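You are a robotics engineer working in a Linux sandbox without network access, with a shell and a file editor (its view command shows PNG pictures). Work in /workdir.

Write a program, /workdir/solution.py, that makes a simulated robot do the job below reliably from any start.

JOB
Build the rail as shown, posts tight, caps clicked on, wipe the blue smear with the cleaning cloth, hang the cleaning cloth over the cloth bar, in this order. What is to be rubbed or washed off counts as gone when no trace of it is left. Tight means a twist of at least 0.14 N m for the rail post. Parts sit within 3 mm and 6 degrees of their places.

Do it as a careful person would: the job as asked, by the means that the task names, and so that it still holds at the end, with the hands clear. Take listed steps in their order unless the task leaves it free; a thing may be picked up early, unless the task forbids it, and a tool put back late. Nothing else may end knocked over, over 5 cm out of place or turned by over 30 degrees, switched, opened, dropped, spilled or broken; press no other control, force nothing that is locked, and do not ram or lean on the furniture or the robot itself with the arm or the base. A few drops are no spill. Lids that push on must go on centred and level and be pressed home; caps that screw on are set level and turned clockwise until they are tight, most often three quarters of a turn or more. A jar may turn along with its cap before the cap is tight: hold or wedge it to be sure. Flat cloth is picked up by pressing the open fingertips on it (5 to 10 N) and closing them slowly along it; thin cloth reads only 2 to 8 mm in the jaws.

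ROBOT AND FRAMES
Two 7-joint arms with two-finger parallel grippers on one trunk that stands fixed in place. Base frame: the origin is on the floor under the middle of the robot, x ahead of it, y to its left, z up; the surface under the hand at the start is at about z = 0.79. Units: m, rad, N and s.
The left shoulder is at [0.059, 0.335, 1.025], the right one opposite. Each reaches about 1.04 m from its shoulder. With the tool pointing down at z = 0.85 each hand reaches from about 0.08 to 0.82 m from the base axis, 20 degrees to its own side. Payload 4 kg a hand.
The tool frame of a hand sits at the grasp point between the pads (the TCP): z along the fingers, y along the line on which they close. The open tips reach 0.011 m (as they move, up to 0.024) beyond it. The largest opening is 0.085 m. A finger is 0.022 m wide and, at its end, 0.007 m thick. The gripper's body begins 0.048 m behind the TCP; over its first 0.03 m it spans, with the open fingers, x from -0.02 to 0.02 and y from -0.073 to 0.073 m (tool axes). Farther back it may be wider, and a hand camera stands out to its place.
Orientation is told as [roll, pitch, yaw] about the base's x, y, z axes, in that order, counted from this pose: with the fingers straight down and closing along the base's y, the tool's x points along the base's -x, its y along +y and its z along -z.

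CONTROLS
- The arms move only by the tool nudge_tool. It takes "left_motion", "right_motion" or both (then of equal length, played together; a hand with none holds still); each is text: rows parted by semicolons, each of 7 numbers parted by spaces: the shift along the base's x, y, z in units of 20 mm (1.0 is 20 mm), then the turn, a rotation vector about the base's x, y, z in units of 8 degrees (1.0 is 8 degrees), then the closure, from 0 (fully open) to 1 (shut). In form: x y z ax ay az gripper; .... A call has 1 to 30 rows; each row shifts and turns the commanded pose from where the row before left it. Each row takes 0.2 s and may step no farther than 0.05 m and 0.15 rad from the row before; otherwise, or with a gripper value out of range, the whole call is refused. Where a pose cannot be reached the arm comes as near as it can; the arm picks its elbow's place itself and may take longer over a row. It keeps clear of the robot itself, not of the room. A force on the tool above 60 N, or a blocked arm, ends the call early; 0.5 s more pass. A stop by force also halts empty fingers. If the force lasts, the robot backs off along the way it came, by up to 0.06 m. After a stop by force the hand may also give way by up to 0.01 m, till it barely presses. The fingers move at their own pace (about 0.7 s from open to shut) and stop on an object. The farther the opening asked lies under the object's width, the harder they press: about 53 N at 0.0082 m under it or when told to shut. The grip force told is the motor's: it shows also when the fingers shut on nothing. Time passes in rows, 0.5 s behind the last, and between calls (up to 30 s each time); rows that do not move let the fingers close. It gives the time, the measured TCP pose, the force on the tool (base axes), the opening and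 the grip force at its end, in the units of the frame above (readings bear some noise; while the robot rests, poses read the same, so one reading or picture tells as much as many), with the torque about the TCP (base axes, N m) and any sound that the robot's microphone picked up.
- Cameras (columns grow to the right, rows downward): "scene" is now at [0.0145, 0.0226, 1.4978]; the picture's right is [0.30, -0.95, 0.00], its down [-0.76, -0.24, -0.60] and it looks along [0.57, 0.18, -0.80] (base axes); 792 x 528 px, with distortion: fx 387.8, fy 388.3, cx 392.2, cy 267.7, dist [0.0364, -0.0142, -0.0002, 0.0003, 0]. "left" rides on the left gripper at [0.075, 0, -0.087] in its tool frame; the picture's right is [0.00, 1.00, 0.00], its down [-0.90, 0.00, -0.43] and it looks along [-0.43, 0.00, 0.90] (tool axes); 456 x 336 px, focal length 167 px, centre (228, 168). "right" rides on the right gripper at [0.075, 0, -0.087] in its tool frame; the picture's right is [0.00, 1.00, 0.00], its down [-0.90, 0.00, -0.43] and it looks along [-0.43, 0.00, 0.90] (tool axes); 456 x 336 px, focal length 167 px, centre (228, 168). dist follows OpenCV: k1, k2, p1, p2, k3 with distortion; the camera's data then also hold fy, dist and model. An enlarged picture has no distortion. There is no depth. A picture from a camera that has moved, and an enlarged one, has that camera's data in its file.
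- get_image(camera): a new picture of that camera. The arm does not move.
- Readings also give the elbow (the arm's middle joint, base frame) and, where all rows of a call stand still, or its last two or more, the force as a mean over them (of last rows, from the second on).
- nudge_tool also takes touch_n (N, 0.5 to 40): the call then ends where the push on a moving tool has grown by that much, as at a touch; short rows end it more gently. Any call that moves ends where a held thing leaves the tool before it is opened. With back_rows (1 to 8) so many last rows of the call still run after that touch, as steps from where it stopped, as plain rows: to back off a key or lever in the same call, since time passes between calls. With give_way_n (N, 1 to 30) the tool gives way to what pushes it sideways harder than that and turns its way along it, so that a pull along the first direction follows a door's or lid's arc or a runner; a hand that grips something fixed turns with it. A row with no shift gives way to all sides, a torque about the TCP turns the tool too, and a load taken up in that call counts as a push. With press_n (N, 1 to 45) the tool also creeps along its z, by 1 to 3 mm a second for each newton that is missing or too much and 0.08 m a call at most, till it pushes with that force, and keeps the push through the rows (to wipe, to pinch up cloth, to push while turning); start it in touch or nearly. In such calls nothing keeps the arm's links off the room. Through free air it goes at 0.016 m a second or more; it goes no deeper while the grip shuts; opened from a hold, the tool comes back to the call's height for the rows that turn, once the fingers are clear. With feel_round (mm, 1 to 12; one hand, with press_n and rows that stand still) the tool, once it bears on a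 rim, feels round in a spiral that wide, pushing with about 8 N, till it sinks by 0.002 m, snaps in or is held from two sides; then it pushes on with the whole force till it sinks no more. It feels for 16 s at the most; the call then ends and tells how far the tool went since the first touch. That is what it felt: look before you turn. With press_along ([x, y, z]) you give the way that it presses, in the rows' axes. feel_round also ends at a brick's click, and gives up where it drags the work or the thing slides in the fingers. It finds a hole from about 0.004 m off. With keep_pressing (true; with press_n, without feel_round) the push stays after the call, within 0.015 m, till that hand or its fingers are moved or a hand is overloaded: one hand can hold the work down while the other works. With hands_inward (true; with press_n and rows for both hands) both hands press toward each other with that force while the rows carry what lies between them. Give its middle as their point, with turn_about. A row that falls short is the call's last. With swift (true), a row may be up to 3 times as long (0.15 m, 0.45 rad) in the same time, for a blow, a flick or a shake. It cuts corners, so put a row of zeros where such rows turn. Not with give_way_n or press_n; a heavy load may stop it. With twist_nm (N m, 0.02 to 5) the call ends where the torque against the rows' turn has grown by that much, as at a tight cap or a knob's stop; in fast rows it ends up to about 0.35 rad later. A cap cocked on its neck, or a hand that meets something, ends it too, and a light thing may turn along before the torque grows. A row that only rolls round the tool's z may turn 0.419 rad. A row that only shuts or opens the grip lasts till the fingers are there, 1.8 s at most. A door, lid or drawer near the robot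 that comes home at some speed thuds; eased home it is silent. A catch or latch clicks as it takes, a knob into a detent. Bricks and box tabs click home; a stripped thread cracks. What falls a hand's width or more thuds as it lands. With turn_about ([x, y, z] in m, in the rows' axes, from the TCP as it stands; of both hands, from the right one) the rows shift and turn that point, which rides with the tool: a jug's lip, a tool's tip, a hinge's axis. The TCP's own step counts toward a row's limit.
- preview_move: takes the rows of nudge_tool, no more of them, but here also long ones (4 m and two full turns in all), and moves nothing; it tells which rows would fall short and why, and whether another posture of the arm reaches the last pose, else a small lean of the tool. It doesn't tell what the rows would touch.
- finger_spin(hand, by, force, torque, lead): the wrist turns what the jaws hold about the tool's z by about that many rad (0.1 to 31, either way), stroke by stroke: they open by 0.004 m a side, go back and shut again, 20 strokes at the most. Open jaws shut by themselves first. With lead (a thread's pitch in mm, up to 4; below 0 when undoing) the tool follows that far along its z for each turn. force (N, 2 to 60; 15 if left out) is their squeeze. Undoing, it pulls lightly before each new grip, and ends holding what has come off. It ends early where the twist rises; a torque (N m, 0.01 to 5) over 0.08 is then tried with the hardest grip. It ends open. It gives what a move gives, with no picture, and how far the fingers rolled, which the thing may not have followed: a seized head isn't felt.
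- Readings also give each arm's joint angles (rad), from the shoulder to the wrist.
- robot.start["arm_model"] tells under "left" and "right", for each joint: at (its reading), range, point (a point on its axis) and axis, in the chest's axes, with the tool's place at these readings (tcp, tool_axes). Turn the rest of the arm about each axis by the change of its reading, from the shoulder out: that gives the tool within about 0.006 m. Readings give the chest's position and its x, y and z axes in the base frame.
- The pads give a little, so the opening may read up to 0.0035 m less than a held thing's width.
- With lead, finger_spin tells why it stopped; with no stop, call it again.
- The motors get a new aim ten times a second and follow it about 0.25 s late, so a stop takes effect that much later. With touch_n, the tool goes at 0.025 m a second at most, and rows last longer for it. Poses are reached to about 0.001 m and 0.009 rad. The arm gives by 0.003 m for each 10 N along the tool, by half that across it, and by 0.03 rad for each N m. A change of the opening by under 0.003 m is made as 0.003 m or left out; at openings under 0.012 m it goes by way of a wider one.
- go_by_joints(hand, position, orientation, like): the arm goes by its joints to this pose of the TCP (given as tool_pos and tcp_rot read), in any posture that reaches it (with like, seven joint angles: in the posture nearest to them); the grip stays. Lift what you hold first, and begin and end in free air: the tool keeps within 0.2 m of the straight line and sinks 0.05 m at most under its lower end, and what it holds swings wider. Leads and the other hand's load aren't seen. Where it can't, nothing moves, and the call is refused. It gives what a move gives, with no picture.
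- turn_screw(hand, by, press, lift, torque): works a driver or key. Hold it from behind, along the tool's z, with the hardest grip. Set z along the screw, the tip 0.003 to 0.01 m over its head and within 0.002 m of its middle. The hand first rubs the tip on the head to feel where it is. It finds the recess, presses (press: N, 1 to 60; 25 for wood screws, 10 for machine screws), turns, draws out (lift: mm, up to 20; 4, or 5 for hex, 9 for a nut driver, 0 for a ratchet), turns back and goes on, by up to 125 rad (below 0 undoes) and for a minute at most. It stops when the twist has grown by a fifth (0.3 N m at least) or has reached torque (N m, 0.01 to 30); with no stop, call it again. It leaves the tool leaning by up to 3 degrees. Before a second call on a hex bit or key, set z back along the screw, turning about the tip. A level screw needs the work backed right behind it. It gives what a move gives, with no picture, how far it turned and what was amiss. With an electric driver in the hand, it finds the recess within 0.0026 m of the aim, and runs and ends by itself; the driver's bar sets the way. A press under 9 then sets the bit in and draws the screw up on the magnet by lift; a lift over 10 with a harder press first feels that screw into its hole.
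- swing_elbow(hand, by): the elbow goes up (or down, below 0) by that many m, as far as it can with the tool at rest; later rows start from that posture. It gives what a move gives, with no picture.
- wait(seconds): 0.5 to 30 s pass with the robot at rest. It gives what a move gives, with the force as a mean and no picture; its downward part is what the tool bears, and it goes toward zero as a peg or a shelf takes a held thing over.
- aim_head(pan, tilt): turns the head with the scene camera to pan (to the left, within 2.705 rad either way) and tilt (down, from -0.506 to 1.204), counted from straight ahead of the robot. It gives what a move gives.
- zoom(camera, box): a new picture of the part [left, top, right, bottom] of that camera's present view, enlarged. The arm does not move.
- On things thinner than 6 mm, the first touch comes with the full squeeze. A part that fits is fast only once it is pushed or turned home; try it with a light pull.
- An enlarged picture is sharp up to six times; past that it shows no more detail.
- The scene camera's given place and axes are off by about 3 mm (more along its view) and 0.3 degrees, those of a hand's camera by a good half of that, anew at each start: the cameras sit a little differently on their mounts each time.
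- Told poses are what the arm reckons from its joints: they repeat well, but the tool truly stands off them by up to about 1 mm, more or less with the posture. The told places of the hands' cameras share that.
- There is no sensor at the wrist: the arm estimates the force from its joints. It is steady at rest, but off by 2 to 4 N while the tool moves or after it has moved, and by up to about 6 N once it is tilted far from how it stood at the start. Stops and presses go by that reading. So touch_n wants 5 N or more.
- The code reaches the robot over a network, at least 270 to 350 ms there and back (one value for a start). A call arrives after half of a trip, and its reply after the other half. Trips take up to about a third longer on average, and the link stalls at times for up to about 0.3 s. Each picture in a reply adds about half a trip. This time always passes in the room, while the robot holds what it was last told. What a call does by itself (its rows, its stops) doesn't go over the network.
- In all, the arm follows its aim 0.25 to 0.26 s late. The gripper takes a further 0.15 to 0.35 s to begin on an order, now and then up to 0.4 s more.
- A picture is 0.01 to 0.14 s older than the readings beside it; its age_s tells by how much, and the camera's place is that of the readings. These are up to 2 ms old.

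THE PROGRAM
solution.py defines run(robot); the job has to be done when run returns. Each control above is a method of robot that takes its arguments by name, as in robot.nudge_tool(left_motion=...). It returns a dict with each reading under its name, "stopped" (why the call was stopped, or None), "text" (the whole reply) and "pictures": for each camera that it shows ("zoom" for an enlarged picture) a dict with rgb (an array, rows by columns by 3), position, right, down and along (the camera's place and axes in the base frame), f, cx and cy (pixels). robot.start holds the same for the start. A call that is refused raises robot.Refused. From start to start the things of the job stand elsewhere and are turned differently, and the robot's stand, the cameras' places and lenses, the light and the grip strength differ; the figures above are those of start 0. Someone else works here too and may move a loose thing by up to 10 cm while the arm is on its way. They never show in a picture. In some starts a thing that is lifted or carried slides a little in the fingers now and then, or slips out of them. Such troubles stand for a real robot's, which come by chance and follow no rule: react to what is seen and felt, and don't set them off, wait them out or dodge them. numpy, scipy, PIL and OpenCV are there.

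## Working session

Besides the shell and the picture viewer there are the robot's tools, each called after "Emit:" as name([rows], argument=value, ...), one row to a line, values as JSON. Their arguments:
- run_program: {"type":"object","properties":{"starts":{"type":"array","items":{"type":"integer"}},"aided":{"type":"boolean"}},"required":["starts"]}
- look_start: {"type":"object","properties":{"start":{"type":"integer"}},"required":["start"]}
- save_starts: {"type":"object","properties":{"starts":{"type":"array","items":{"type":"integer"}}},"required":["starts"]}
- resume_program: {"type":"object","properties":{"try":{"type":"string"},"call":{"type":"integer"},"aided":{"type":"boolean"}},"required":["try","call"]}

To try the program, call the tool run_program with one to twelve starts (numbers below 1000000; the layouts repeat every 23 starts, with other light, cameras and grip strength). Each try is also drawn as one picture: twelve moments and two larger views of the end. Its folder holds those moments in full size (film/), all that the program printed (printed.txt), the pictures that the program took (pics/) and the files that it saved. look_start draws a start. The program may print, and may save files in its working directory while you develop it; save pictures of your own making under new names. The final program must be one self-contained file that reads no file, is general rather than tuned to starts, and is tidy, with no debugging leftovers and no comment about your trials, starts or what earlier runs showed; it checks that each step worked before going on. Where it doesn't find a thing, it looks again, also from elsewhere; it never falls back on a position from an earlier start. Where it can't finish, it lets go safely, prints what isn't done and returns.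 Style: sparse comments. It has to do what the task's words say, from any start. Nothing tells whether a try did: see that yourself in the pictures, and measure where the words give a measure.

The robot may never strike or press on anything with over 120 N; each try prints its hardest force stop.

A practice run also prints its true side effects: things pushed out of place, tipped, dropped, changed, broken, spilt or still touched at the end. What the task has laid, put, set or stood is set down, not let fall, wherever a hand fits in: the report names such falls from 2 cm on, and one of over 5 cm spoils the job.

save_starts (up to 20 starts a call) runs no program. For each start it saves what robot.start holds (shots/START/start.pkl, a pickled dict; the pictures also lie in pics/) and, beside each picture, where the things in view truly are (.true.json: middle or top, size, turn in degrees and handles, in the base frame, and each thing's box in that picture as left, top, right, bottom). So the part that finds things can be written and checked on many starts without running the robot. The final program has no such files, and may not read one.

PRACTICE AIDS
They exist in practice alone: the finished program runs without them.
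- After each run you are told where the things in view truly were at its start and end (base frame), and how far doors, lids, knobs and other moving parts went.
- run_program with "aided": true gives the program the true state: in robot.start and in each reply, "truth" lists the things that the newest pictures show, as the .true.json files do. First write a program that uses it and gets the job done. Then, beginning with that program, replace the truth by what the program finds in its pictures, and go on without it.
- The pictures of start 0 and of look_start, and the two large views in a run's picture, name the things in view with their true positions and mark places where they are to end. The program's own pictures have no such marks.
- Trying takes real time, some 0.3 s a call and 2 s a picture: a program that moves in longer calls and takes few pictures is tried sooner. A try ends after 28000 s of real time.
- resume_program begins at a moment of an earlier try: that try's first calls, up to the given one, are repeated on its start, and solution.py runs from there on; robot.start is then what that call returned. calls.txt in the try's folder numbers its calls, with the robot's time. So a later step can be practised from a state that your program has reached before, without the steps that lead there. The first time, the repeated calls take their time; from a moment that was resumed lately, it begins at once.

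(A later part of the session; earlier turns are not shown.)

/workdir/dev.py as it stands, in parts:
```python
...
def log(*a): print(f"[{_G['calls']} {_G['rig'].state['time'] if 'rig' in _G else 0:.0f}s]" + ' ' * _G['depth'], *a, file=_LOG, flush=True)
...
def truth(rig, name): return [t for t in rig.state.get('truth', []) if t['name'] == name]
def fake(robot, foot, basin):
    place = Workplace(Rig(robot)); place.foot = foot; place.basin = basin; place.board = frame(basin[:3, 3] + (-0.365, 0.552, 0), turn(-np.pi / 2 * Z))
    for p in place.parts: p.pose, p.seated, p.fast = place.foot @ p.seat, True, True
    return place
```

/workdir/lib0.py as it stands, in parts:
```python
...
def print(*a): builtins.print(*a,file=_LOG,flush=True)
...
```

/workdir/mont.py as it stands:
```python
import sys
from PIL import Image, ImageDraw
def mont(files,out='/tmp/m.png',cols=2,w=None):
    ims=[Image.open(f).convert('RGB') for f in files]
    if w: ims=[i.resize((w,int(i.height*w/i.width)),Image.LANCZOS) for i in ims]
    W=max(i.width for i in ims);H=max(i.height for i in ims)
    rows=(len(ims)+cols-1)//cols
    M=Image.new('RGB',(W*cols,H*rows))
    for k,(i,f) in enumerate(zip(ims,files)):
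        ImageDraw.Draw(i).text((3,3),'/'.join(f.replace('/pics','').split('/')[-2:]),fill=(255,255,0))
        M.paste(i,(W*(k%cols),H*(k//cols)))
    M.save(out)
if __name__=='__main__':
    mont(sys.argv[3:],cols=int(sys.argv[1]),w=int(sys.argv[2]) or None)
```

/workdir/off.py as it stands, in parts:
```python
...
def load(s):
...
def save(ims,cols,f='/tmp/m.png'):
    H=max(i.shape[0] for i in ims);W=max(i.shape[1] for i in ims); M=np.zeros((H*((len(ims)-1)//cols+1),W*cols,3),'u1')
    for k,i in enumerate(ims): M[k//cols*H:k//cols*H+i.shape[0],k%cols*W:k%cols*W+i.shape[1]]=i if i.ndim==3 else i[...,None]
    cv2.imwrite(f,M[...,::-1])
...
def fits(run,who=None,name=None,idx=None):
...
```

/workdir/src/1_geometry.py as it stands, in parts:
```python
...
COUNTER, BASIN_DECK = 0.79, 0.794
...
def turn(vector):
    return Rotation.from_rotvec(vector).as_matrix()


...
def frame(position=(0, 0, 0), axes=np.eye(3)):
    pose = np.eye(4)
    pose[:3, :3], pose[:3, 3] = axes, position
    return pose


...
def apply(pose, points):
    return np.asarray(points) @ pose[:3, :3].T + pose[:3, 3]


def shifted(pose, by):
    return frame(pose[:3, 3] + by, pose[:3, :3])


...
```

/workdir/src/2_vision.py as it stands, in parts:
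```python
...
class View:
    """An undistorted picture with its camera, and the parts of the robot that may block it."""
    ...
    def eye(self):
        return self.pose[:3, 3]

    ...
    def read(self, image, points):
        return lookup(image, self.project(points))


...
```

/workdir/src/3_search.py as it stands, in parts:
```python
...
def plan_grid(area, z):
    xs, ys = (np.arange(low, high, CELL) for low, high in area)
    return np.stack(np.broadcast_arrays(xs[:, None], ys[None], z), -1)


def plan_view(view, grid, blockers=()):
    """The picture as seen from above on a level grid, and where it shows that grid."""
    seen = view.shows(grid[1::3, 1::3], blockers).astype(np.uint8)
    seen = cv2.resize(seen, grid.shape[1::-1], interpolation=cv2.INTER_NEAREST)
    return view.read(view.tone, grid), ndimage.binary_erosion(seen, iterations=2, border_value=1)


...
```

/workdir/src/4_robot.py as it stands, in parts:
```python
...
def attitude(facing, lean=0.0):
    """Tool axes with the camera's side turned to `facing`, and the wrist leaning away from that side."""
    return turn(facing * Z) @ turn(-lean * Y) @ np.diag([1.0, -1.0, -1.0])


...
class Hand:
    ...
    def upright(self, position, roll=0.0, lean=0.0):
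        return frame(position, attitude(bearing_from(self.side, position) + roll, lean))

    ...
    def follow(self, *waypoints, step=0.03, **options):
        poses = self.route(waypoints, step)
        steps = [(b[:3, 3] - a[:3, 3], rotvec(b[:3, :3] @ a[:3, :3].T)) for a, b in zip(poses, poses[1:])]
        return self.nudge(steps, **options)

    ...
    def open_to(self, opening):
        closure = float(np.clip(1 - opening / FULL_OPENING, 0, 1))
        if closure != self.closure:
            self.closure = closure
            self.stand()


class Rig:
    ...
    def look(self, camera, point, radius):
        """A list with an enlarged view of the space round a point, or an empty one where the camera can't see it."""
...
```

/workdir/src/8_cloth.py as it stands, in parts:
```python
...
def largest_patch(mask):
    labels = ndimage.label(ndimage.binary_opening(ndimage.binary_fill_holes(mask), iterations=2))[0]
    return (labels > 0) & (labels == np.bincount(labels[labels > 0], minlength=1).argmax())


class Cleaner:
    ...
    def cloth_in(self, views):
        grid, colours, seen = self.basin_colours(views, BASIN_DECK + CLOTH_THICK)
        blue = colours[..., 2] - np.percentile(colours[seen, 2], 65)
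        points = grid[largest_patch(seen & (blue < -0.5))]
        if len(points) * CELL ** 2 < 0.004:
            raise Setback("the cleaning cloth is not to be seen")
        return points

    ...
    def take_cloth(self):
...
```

```bash
cd /workdir; cut -c1-170 runs/018_start0/log.txt; python3 mont.py 3 500 $(ls runs/018_start0/pics/*zoom.png | tail -6)
```

```text
[4 876s] ~ nudge l (331.4 305.3 950.4 yaw -68.8 tilt 128.3) F[-1.  -1.9 -5. ] w0.0850 g0.1 q[-1.1  0.3 -0.3  2.4 -0.8  1.1  2.6] e[0.12 0.45 1.42] 
[6 879s] ~ nudge r (799.6 -231.6 870.2 yaw -0.1 tilt 157.3) F[ 0.2 -1.6 -0.4] w0.0501 g0.0 q[ 0.4  1.   0.5  1.  -0.5  0.8  0.1] e[ 0.38 -0.21  1.26] 
[7 881s] ~ nudge r (799.5 -232.5 825.4 yaw 0.4 tilt 156.5) F[-1.4  0.6  7.4] w0.0504 g1.8 q[ 0.4  1.   0.5  1.1 -0.5  0.7  0.2] e[ 0.4  -0.21  1.25] 
[8 883s] ~ nudge r (801.1 -232.3 828.5 yaw 0.2 tilt 156.3) F[-0.6  0.4  9.6] w0.0084 g52.9 q[ 0.4  1.   0.5  1.1 -0.5  0.7  0.2] e[ 0.4  -0.21  1.25] 
[9 886s] ~ nudge r (706.3 -201.3 1091.4 yaw -0.3 tilt 140.5) F[-0.9  0.5  0.5] w0.0081 g53.0 q[ 0.7  0.4  0.7  1.5 -0.3  0.7 -0. ] e[ 0.2  -0.21  1.4 ] 
[10 890s] ~ nudge r (546.6 69.2 1100.2 yaw 98.2 tilt 162.8) F[-0.3 -1.6  0.4] w0.0072 g52.8 q[ 0.6  0.7  0.1  0.7 -0.4  1.6  1.2] e[ 0.29 -0.18  1.34] 
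[10 890s] [([0.555, 0.042, 1.005], [[0.571, -0.012, 1.07], [0.578, 0.115, 0.893], [0.544, 0.093, 1.015], [0.534, -0.011, 1.024]])]
[11 893s] ~ nudge r (341.6 40.8 1015.7 yaw 97.7 tilt 179.8) F[0.1 1.2 2.3] w0.0072 g52.6 q[ 1.   0.4  0.2  1.5 -0.1  1.3  0.9] e[ 0.15 -0.19  1.41] 
[11 893s] [([0.389, 0.008, 0.971], [[0.475, -0.031, 0.907], [0.456, 0.087, 0.913], [0.32, 0.031, 0.967], [0.317, -0.057, 0.915]])]
[12 895s] ~ nudge r (365.1 43.0 953.8 yaw 97.9 tilt 179.7) F[-0.2  0.   1.8] w0.0072 g52.5 q[ 1.   0.5  0.2  1.5 -0.1  1.1  0.9] e[ 0.17 -0.16  1.4 ] 
[12 895s] [([0.396, 0.016, 0.938], [[0.473, -0.014, 0.922], [0.451, 0.098, 0.939], [0.327, 0.039, 0.854], [0.332, -0.031, 0.877]])]
[13 896s] ~ nudge r (364.6 43.0 953.8 yaw 98.4 tilt 179.8) F[-2.7 -0.3  1.2] w0.0348 g0.0 q[ 1.   0.5  0.2  1.5 -0.1  1.1  0.9] e[ 0.17 -0.17  1.4 ] 
[13 896s] [([0.416, 0.019, 0.91], [[0.471, -0.03, 0.927], [0.453, 0.086, 0.926], [0.35, 0.077, 0.794], [0.357, -0.036, 0.791]])]
[14 900s] ~ nudge r (400.7 -250.4 1100.7 yaw 13.5 tilt 179.6) F[-1.6  1.5  1.7] w0.0351 g0.0 q[ 0.7  0.1  0.6  1.6 -0.1  1.5  0.1] e[ 0.09 -0.31  1.44] 
[14 900s] [([0.417, 0.019, 0.91], [[0.473, -0.03, 0.93], [0.454, 0.086, 0.929], [0.35, 0.077, 0.794], [0.357, -0.036, 0.791]])]
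[15 900s] FINISHED
```

View /tmp/m.png

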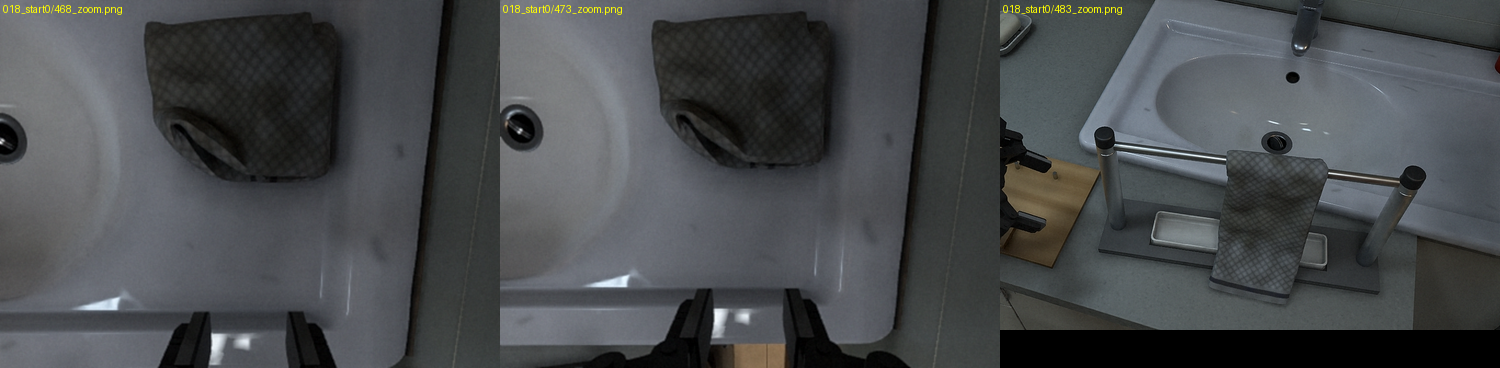

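```bash
cd /workdir && cat > d_cloth.py <<'E'
def dev_run(robot):
    place = fake(robot, frame((0.427, 0.052, COUNTER), turn(np.radians(-82.1) * Z)), frame((0.765, -0.042, COUNTER))); rig = place.rig
    c = Cleaner(place); H = place.hand = c.hand; H.closure = 1 - 0.035 / 0.085
    L = rig.hands['left']; L.follow(frame(apply(place.foot, (-0.24, -0.03, 0.22)), attitude(-1.3, 1.2)), step=0.045)
    c.cloth = c.cloth_in(rig.look('right', (0.72, -0.3, 0.8), 0.16))
    c.take_cloth()
    B = apply(place.foot, 0.2 * Z); n = -place.foot[:3, 1]; facing = 0.14 + np.pi / 2
    def see():
        rig.look('left', B - 0.06 * Z, 0.17); log([(t['centre'], t['own_corners']) for t in truth(rig, 'cleaning cloth')])
    at = lambda f, h: frame(B + h * Z + f * n, attitude(facing, 0.1)) @ frame(-0.02 * Z)
    H.follow(frame(B - 0.12 * n + 0.13 * Z, attitude(facing, 0.4)), at(-0.07, 0.125), step=0.04); see(); rig.look('scene', B, 0.2)
    H.follow(at(0, 0.125), at(0.06, 0.11), step=0.02); see()
    H.follow(at(0.03, 0.1), at(0.03, 0.06), step=0.015); see()
    H.follow(at(0.03, 0.03), at(0.04, 0.01), step=0.015); see()
    H.open_to(0.03); see()
    H.follow(shifted(H.pose, 0.05 * Z + 0.01 * n), H.upright(np.array([0.4, -0.25, 1.1])), step=0.04); see()
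    rig.look('scene', B, 0.2)
E
./mk dev.py d_cloth.py
```

```text
1579 solution.py
```

Emit:
resume_program(try="017_start0", call=421, aided=true)

```text
start 0: the program ran to its end; ended at 908 s after 23 calls; force stops 0; side effects: none; picture: runs/019_start0/film.png
truly, at the start (base frame, m): rail foot middle [0.428, 0.052, 0.804], turned -82.0 degrees; cloth bar middle [0.33, 0.51, 0.814], turned -90.0 degrees; drip tray middle [0.394, 0.51, 0.807], turned -90.0 degrees; rail post middle [0.458, 0.44, 0.899], turned -90.0 degrees; end cap middle [0.482, 0.483, 0.806], turned -96.0 degrees; rail post middle [0.458, 0.37, 0.899], turned -90.0 degrees; end cap middle [0.286, 0.539, 0.798], turned 90.0 degrees; cleaning cloth middle [0.764, -0.301, 0.808], its own corners [[0.797, -0.313, 0.801], [0.784, -0.337, 0.812], [0.721, -0.325, 0.81], [0.714, -0.312, 0.798]], 15% lying open; blue smear middle [0.655, -0.285, 0.794], turned -90.0 degrees; parts board middle [0.4, 0.51, 0.801], turned -90.0 degrees
truly, at the end (base frame, m): rail foot middle [0.427, 0.052, 0.804], turned -82.0 degrees; cloth bar middle [0.427, 0.053, 0.99], turned 98.0 degrees; drip tray middle [0.427, 0.052, 0.807], turned 98.0 degrees; rail post middle [0.402, 0.236, 0.906], turned -125.0 degrees; end cap middle [0.453, -0.132, 1.005], turned 137.0 degrees; rail post middle [0.453, -0.132, 0.906], turned -139.0 degrees; end cap middle [0.402, 0.236, 1.005], turned 5.0 degrees; cleaning cloth middle [0.432, 0.014, 0.925], its own corners [[0.423, 0.044, 0.842], [0.419, 0.032, 0.84], [0.426, -0.036, 0.85], [0.454, -0.024, 0.84]], 6% lying open; parts board middle [0.4, 0.51, 0.801], turned -90.0 degrees
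truly, parts that move: tap lever turns from 0 (shut) to 24 (open) degrees: -0 at the start, -0 to -0 on the way, -0 at the end; flip plug turns from 0 (shut) to 90 (open) degrees: 90 at the start, 90 to 90 on the way, 90 at the end; right mirror door turns from 0 (shut) to 105 (open) degrees: 0 at the start, 0 to 0 on the way, 0 at the end
```

```bash
cd /workdir; cut -c1-140 runs/019_start0/log.txt | tail -14; python3 mont.py 4 400 $(ls runs/019_start0/pics/*zoom.png | tail -8)
```

```text
[9 887s] ~ nudge r (707.9 -203.8 1093.9 yaw 0.3 tilt 140.5) F[ 1.   1.  -0.4] w0.0075 g48.5 q[ 0.7  0.4  0.7  1.4 -0.3  0.7 -0. ] e[ 0.2  -0
[10 892s] ~ nudge r (497.3 60.1 1134.4 yaw 97.7 tilt 174.2) F[1.6 1.2 0.5] w0.0069 g43.0 q[ 0.7  0.7  0.2  0.6 -0.2  1.8  1. ] e[ 0.26 -0.15
[11 892s] [([0.504, 0.03, 1.044], [[0.502, 0.076, 0.928], [0.51, 0.059, 1.026], [0.479, -0.006, 1.017], [0.515, 0.002, 0.917]])]
[13 895s] ~ nudge r (368.1 41.8 1118.9 yaw 97.9 tilt 174.0) F[ 2.   0.5 -0.2] w0.0069 g42.9 q[ 0.9  0.4  0.2  1.2 -0.2  1.5  0.9] e[ 0.15 -0
[14 895s] [([0.397, 0.015, 1.034], [[0.42, 0.057, 0.928], [0.403, 0.04, 1.015], [0.363, -0.019, 0.997], [0.446, -0.014, 0.92]])]
[15 898s] ~ nudge r (397.5 45.9 1070.4 yaw 98.2 tilt 174.6) F[-0.9  0.8  2.3] w0.0069 g43.0 q[ 0.9  0.4  0.2  1.2 -0.2  1.4  1. ] e[ 0.17 -0
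[16 898s] [([0.42, 0.017, 0.984], [[0.416, 0.056, 0.871], [0.425, 0.043, 0.964], [0.392, -0.02, 0.95], [0.45, -0.011, 0.862]])]
[17 900s] ~ nudge r (387.5 44.3 1019.9 yaw 98.1 tilt 174.0) F[-0.5  0.8  4. ] w0.0069 g43.2 q[ 0.9  0.4  0.2  1.4 -0.2  1.3  1. ] e[ 0.17 -0
[18 900s] [([0.418, 0.022, 0.953], [[0.412, 0.072, 0.86], [0.424, 0.043, 0.917], [0.386, -0.017, 0.898], [0.449, 0.012, 0.843]])]
[19 902s] ~ nudge r (386.8 44.3 1019.9 yaw 98.1 tilt 174.0) F[-0.1  0.1  2.8] w0.0300 g0.1 q[ 0.9  0.4  0.2  1.4 -0.2  1.3  1. ] e[ 0.17 -0.
[20 902s] [([0.438, 0.015, 0.925], [[0.44, 0.048, 0.842], [0.432, 0.035, 0.84], [0.43, -0.034, 0.849], [0.467, -0.022, 0.841]])]
[21 907s] ~ nudge r (400.4 -249.5 1099.3 yaw 13.7 tilt 179.6) F[-1.8  2.8  1.6] w0.0297 g0.0 q[ 0.7  0.1  0.5  1.6 -0.   1.5  0.1] e[ 0.09 -
[22 907s] [([0.432, 0.014, 0.925], [[0.423, 0.044, 0.842], [0.419, 0.032, 0.84], [0.426, -0.036, 0.85], [0.454, -0.024, 0.84]])]
[23 907s] FINISHED
```

View /tmp/m.png

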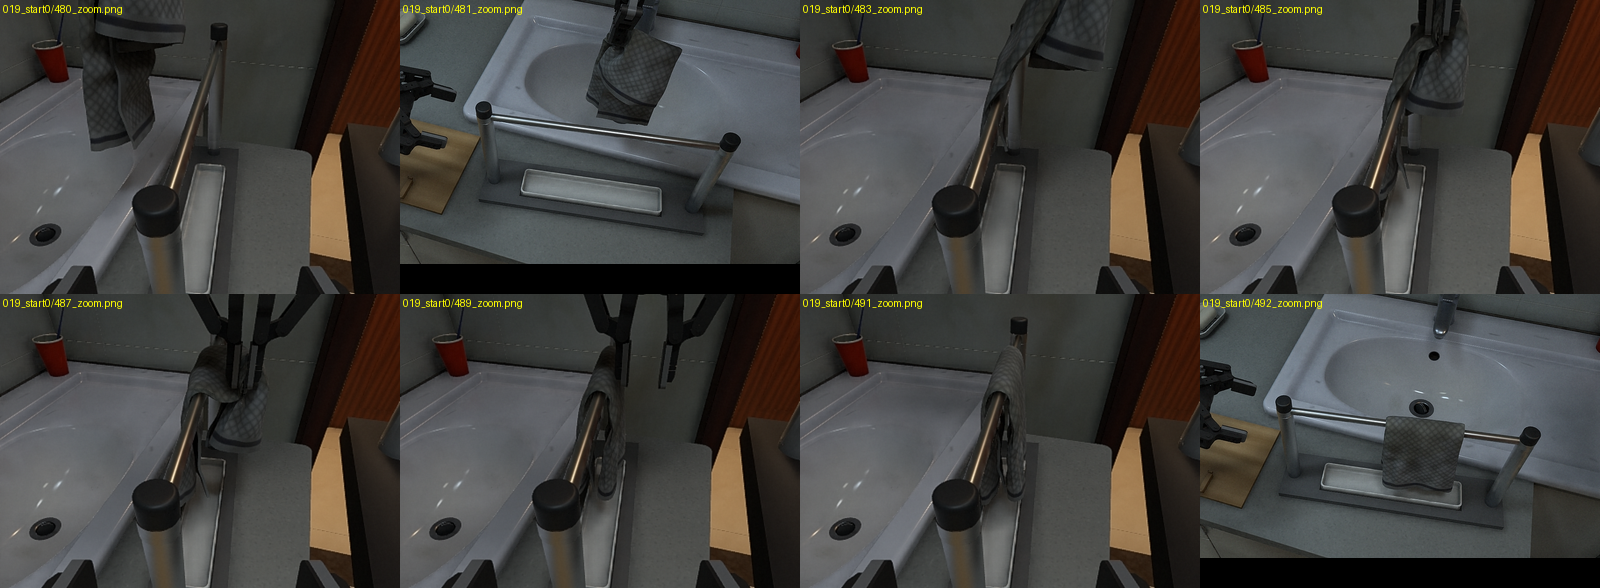

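```bash
cd /workdir && cat >> off.py <<'E'
import json
def pic(path):
    j=json.load(open(path.replace('.png','.json'))); j['rgb']=cv2.imread(path)[...,::-1].copy()
    return View(j,np.eye(4),[])
def jet(a): return cv2.applyColorMap((255*a.clip(0,1)).astype('u1'),cv2.COLORMAP_JET)[...,::-1]
E
cat > t4.py <<'E'
from off import *
foot=frame((0.427, 0.052, COUNTER), turn(np.radians(-82.1) * Z))
ref=pic('runs/017_start0/pics/454_zoom.png')
ims=[]
def tex(im):
    L=2*np.log(im.mean(-1)); b=np.abs(cv2.GaussianBlur(L,(0,0),0.5)-cv2.GaussianBlur(L,(0,0),1.3))
    return ndimage.median_filter(b,9)
up=turn(np.pi/2*Y)
for p,back in (('019_start0/pics/481',0.07),('019_start0/pics/492',0),('018_start0/pics/483',0),('017_start0/pics/475',0.14)):
    v=pic(f'runs/{p}_zoom.png')
    g=plan_grid(((-0.34,0.02),(-0.17,0.17)),back); grid=apply(foot,np.stack([g[...,1],g[...,2],-g[...,0]],-1))
    im,seen=plan_view(v,grid); r,_=plan_view(ref,grid)
    d=np.abs(cv2.GaussianBlur(2*np.log(im/r),(0,0),1.5)).max(-1)
    ims+=[(255*(im**2/255).clip(0,1)**.7).astype('u1'),jet(tex(im)*40),jet(d)]
for s in (2,4,9,13,17,19):
    for f in fits(f'016_start{s}',who=('scene','scene2','hand')):
        basin=f['basin']; v=f['views'][0]
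        grid=apply(basin,plan_grid(((-0.19,0.12),(-0.345,0.0)),0.015))
        im,seen=plan_view(v,grid); ims+=[jet(tex(im)*40)]
save(ims,6)
E
python3 t4.py
```

```text
(no output)
```

View /tmp/m.png

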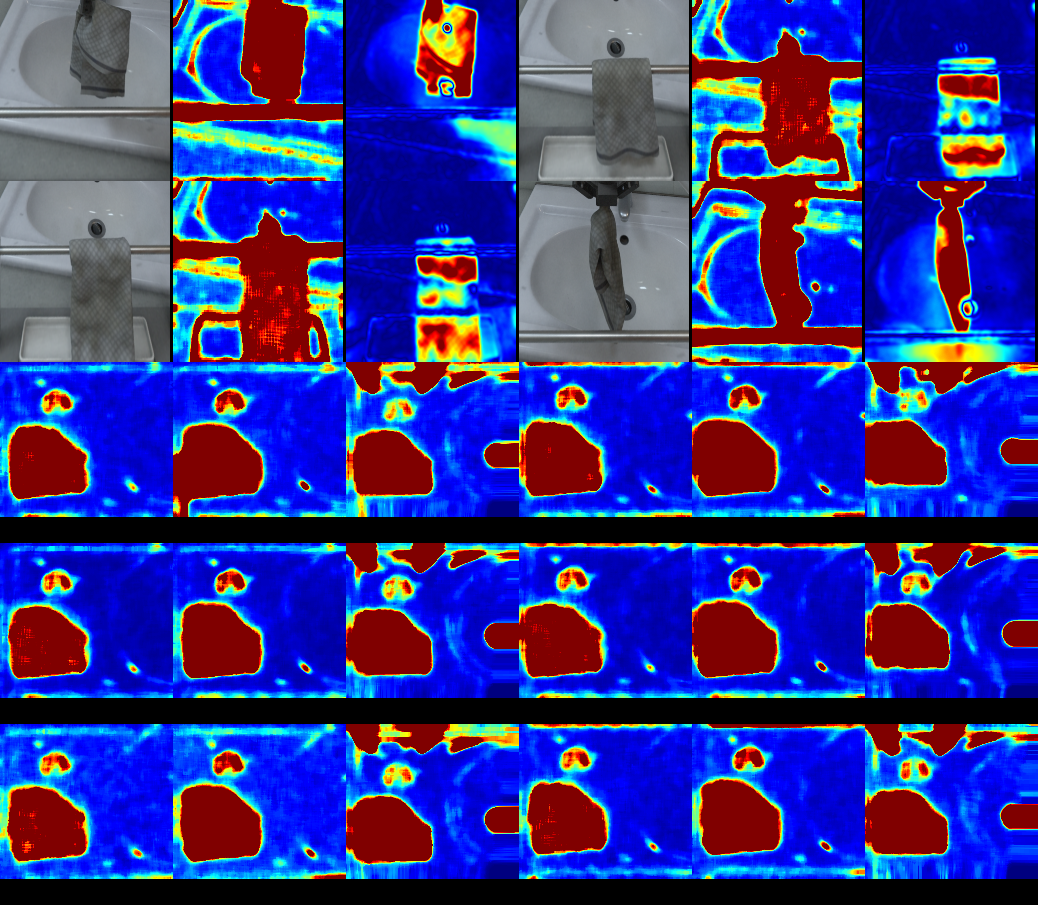

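```bash
cd /workdir && python3 - <<'E'
s=open('t4.py').read()
a=s.index('def tex'); b=s.index('up=turn')
s=s[:a]+'''def tex(im):
    L=2*np.log(im.mean(-1)); L=L-cv2.GaussianBlur(L,(0,0),2)
    e=np.sqrt(np.maximum(cv2.cornerEigenValsAndVecs(L,5,3)[...,:2],0)); 
    t=e.min(-1)-0.1*e.max(-1)
    return ndimage.grey_opening(ndimage.median_filter(t,5),footprint=cv2.getStructuringElement(cv2.MORPH_ELLIPSE,(13,13)))*2
'''+s[b:]
open('t4.py','w').write(s)
E
python3 t4.py
```

```text
(no output)
```

View /tmp/m.png

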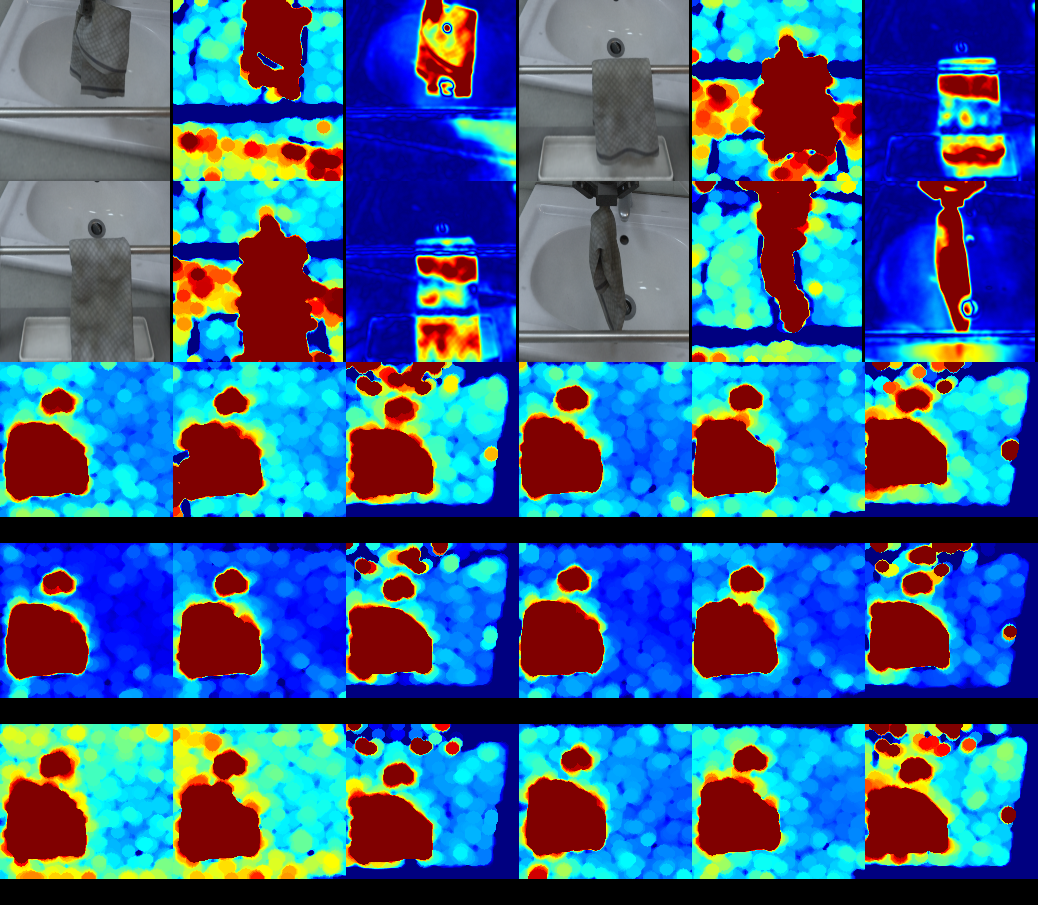

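```bash
cd /workdir && python3 - <<'E'
s=open('t4.py').read()
a=s.index('def tex'); b=s.index('up=turn')
s=s[:a]+'''def tex(im):
    L=im.mean(-1); L=L-cv2.GaussianBlur(L,(0,0),2)
    t=np.sqrt(np.maximum(cv2.cornerMinEigenVal(L,5),0)); 
    t=ndimage.median_filter(t,9)
    return t*0.2
'''+s[b:]
open('t4.py','w').write(s)
E
python3 t4.py
```

```text
(no output)
```

View /tmp/m.png

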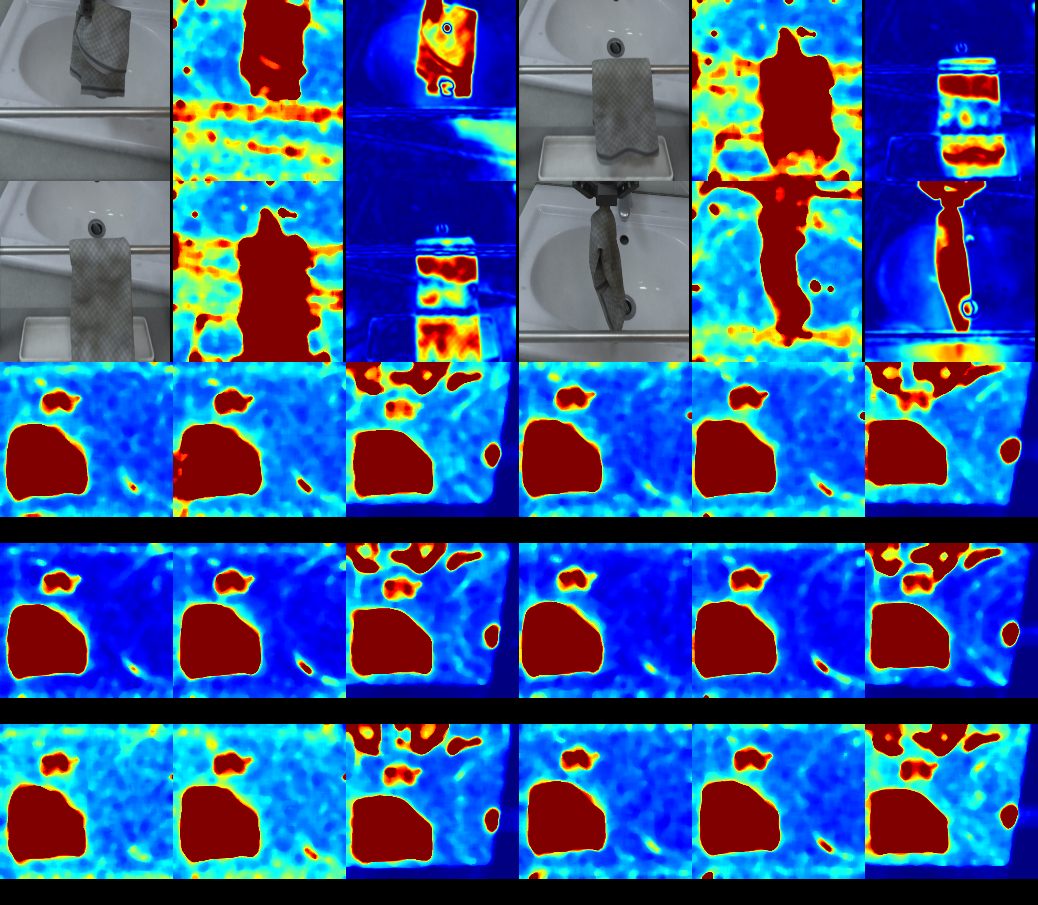

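```bash
cd /workdir && python3 - <<'E'
s=open('t4.py').read()
s=s.replace("    return t*0.2","    m=ndimage.binary_erosion(largest_patch(t>0.13),iterations=5); print(np.percentile(t[m],[2,10,50]).round(3),np.percentile(t[~ndimage.binary_dilation(m,iterations=14)],[50,90,97]).round(3))\n    return t*0.05")
exec(s)
E
```

```text
[0.107 0.174 0.264] [0.049 0.088 0.106]
[0.193 0.21  0.233] [0.049 0.094 0.143]
[0.177 0.188 0.221] [0.045 0.089 0.133]
[0.112 0.175 0.259] [0.043 0.079 0.127]
[0.214 0.233 0.294] [0.03  0.048 0.09 ]
[0.288 0.334 0.391] [0.033 0.051 0.117]
[0.226 0.263 0.292] [0.034 0.126 0.281]
[0.247 0.266 0.309] [0.028 0.05  0.092]
[0.322 0.345 0.386] [0.031 0.053 0.109]
[0.266 0.298 0.341] [0.034 0.145 0.313]
[0.174 0.204 0.256] [0.017 0.034 0.077]
[0.279 0.315 0.353] [0.02  0.04  0.096]
[0.252 0.299 0.342] [0.026 0.113 0.289]
[0.182 0.199 0.244] [0.019 0.036 0.072]
[0.26  0.295 0.331] [0.021 0.042 0.093]
[0.264 0.301 0.355] [0.023 0.139 0.357]
[0.186 0.203 0.247] [0.038 0.057 0.081]
[0.275 0.3   0.343] [0.039 0.06  0.1  ]
[0.248 0.29  0.335] [0.03  0.116 0.276]
[0.196 0.217 0.27 ] [0.028 0.046 0.084]
[0.282 0.301 0.344] [0.03  0.049 0.104]
[0.275 0.32  0.365] [0.038 0.142 0.328]
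```

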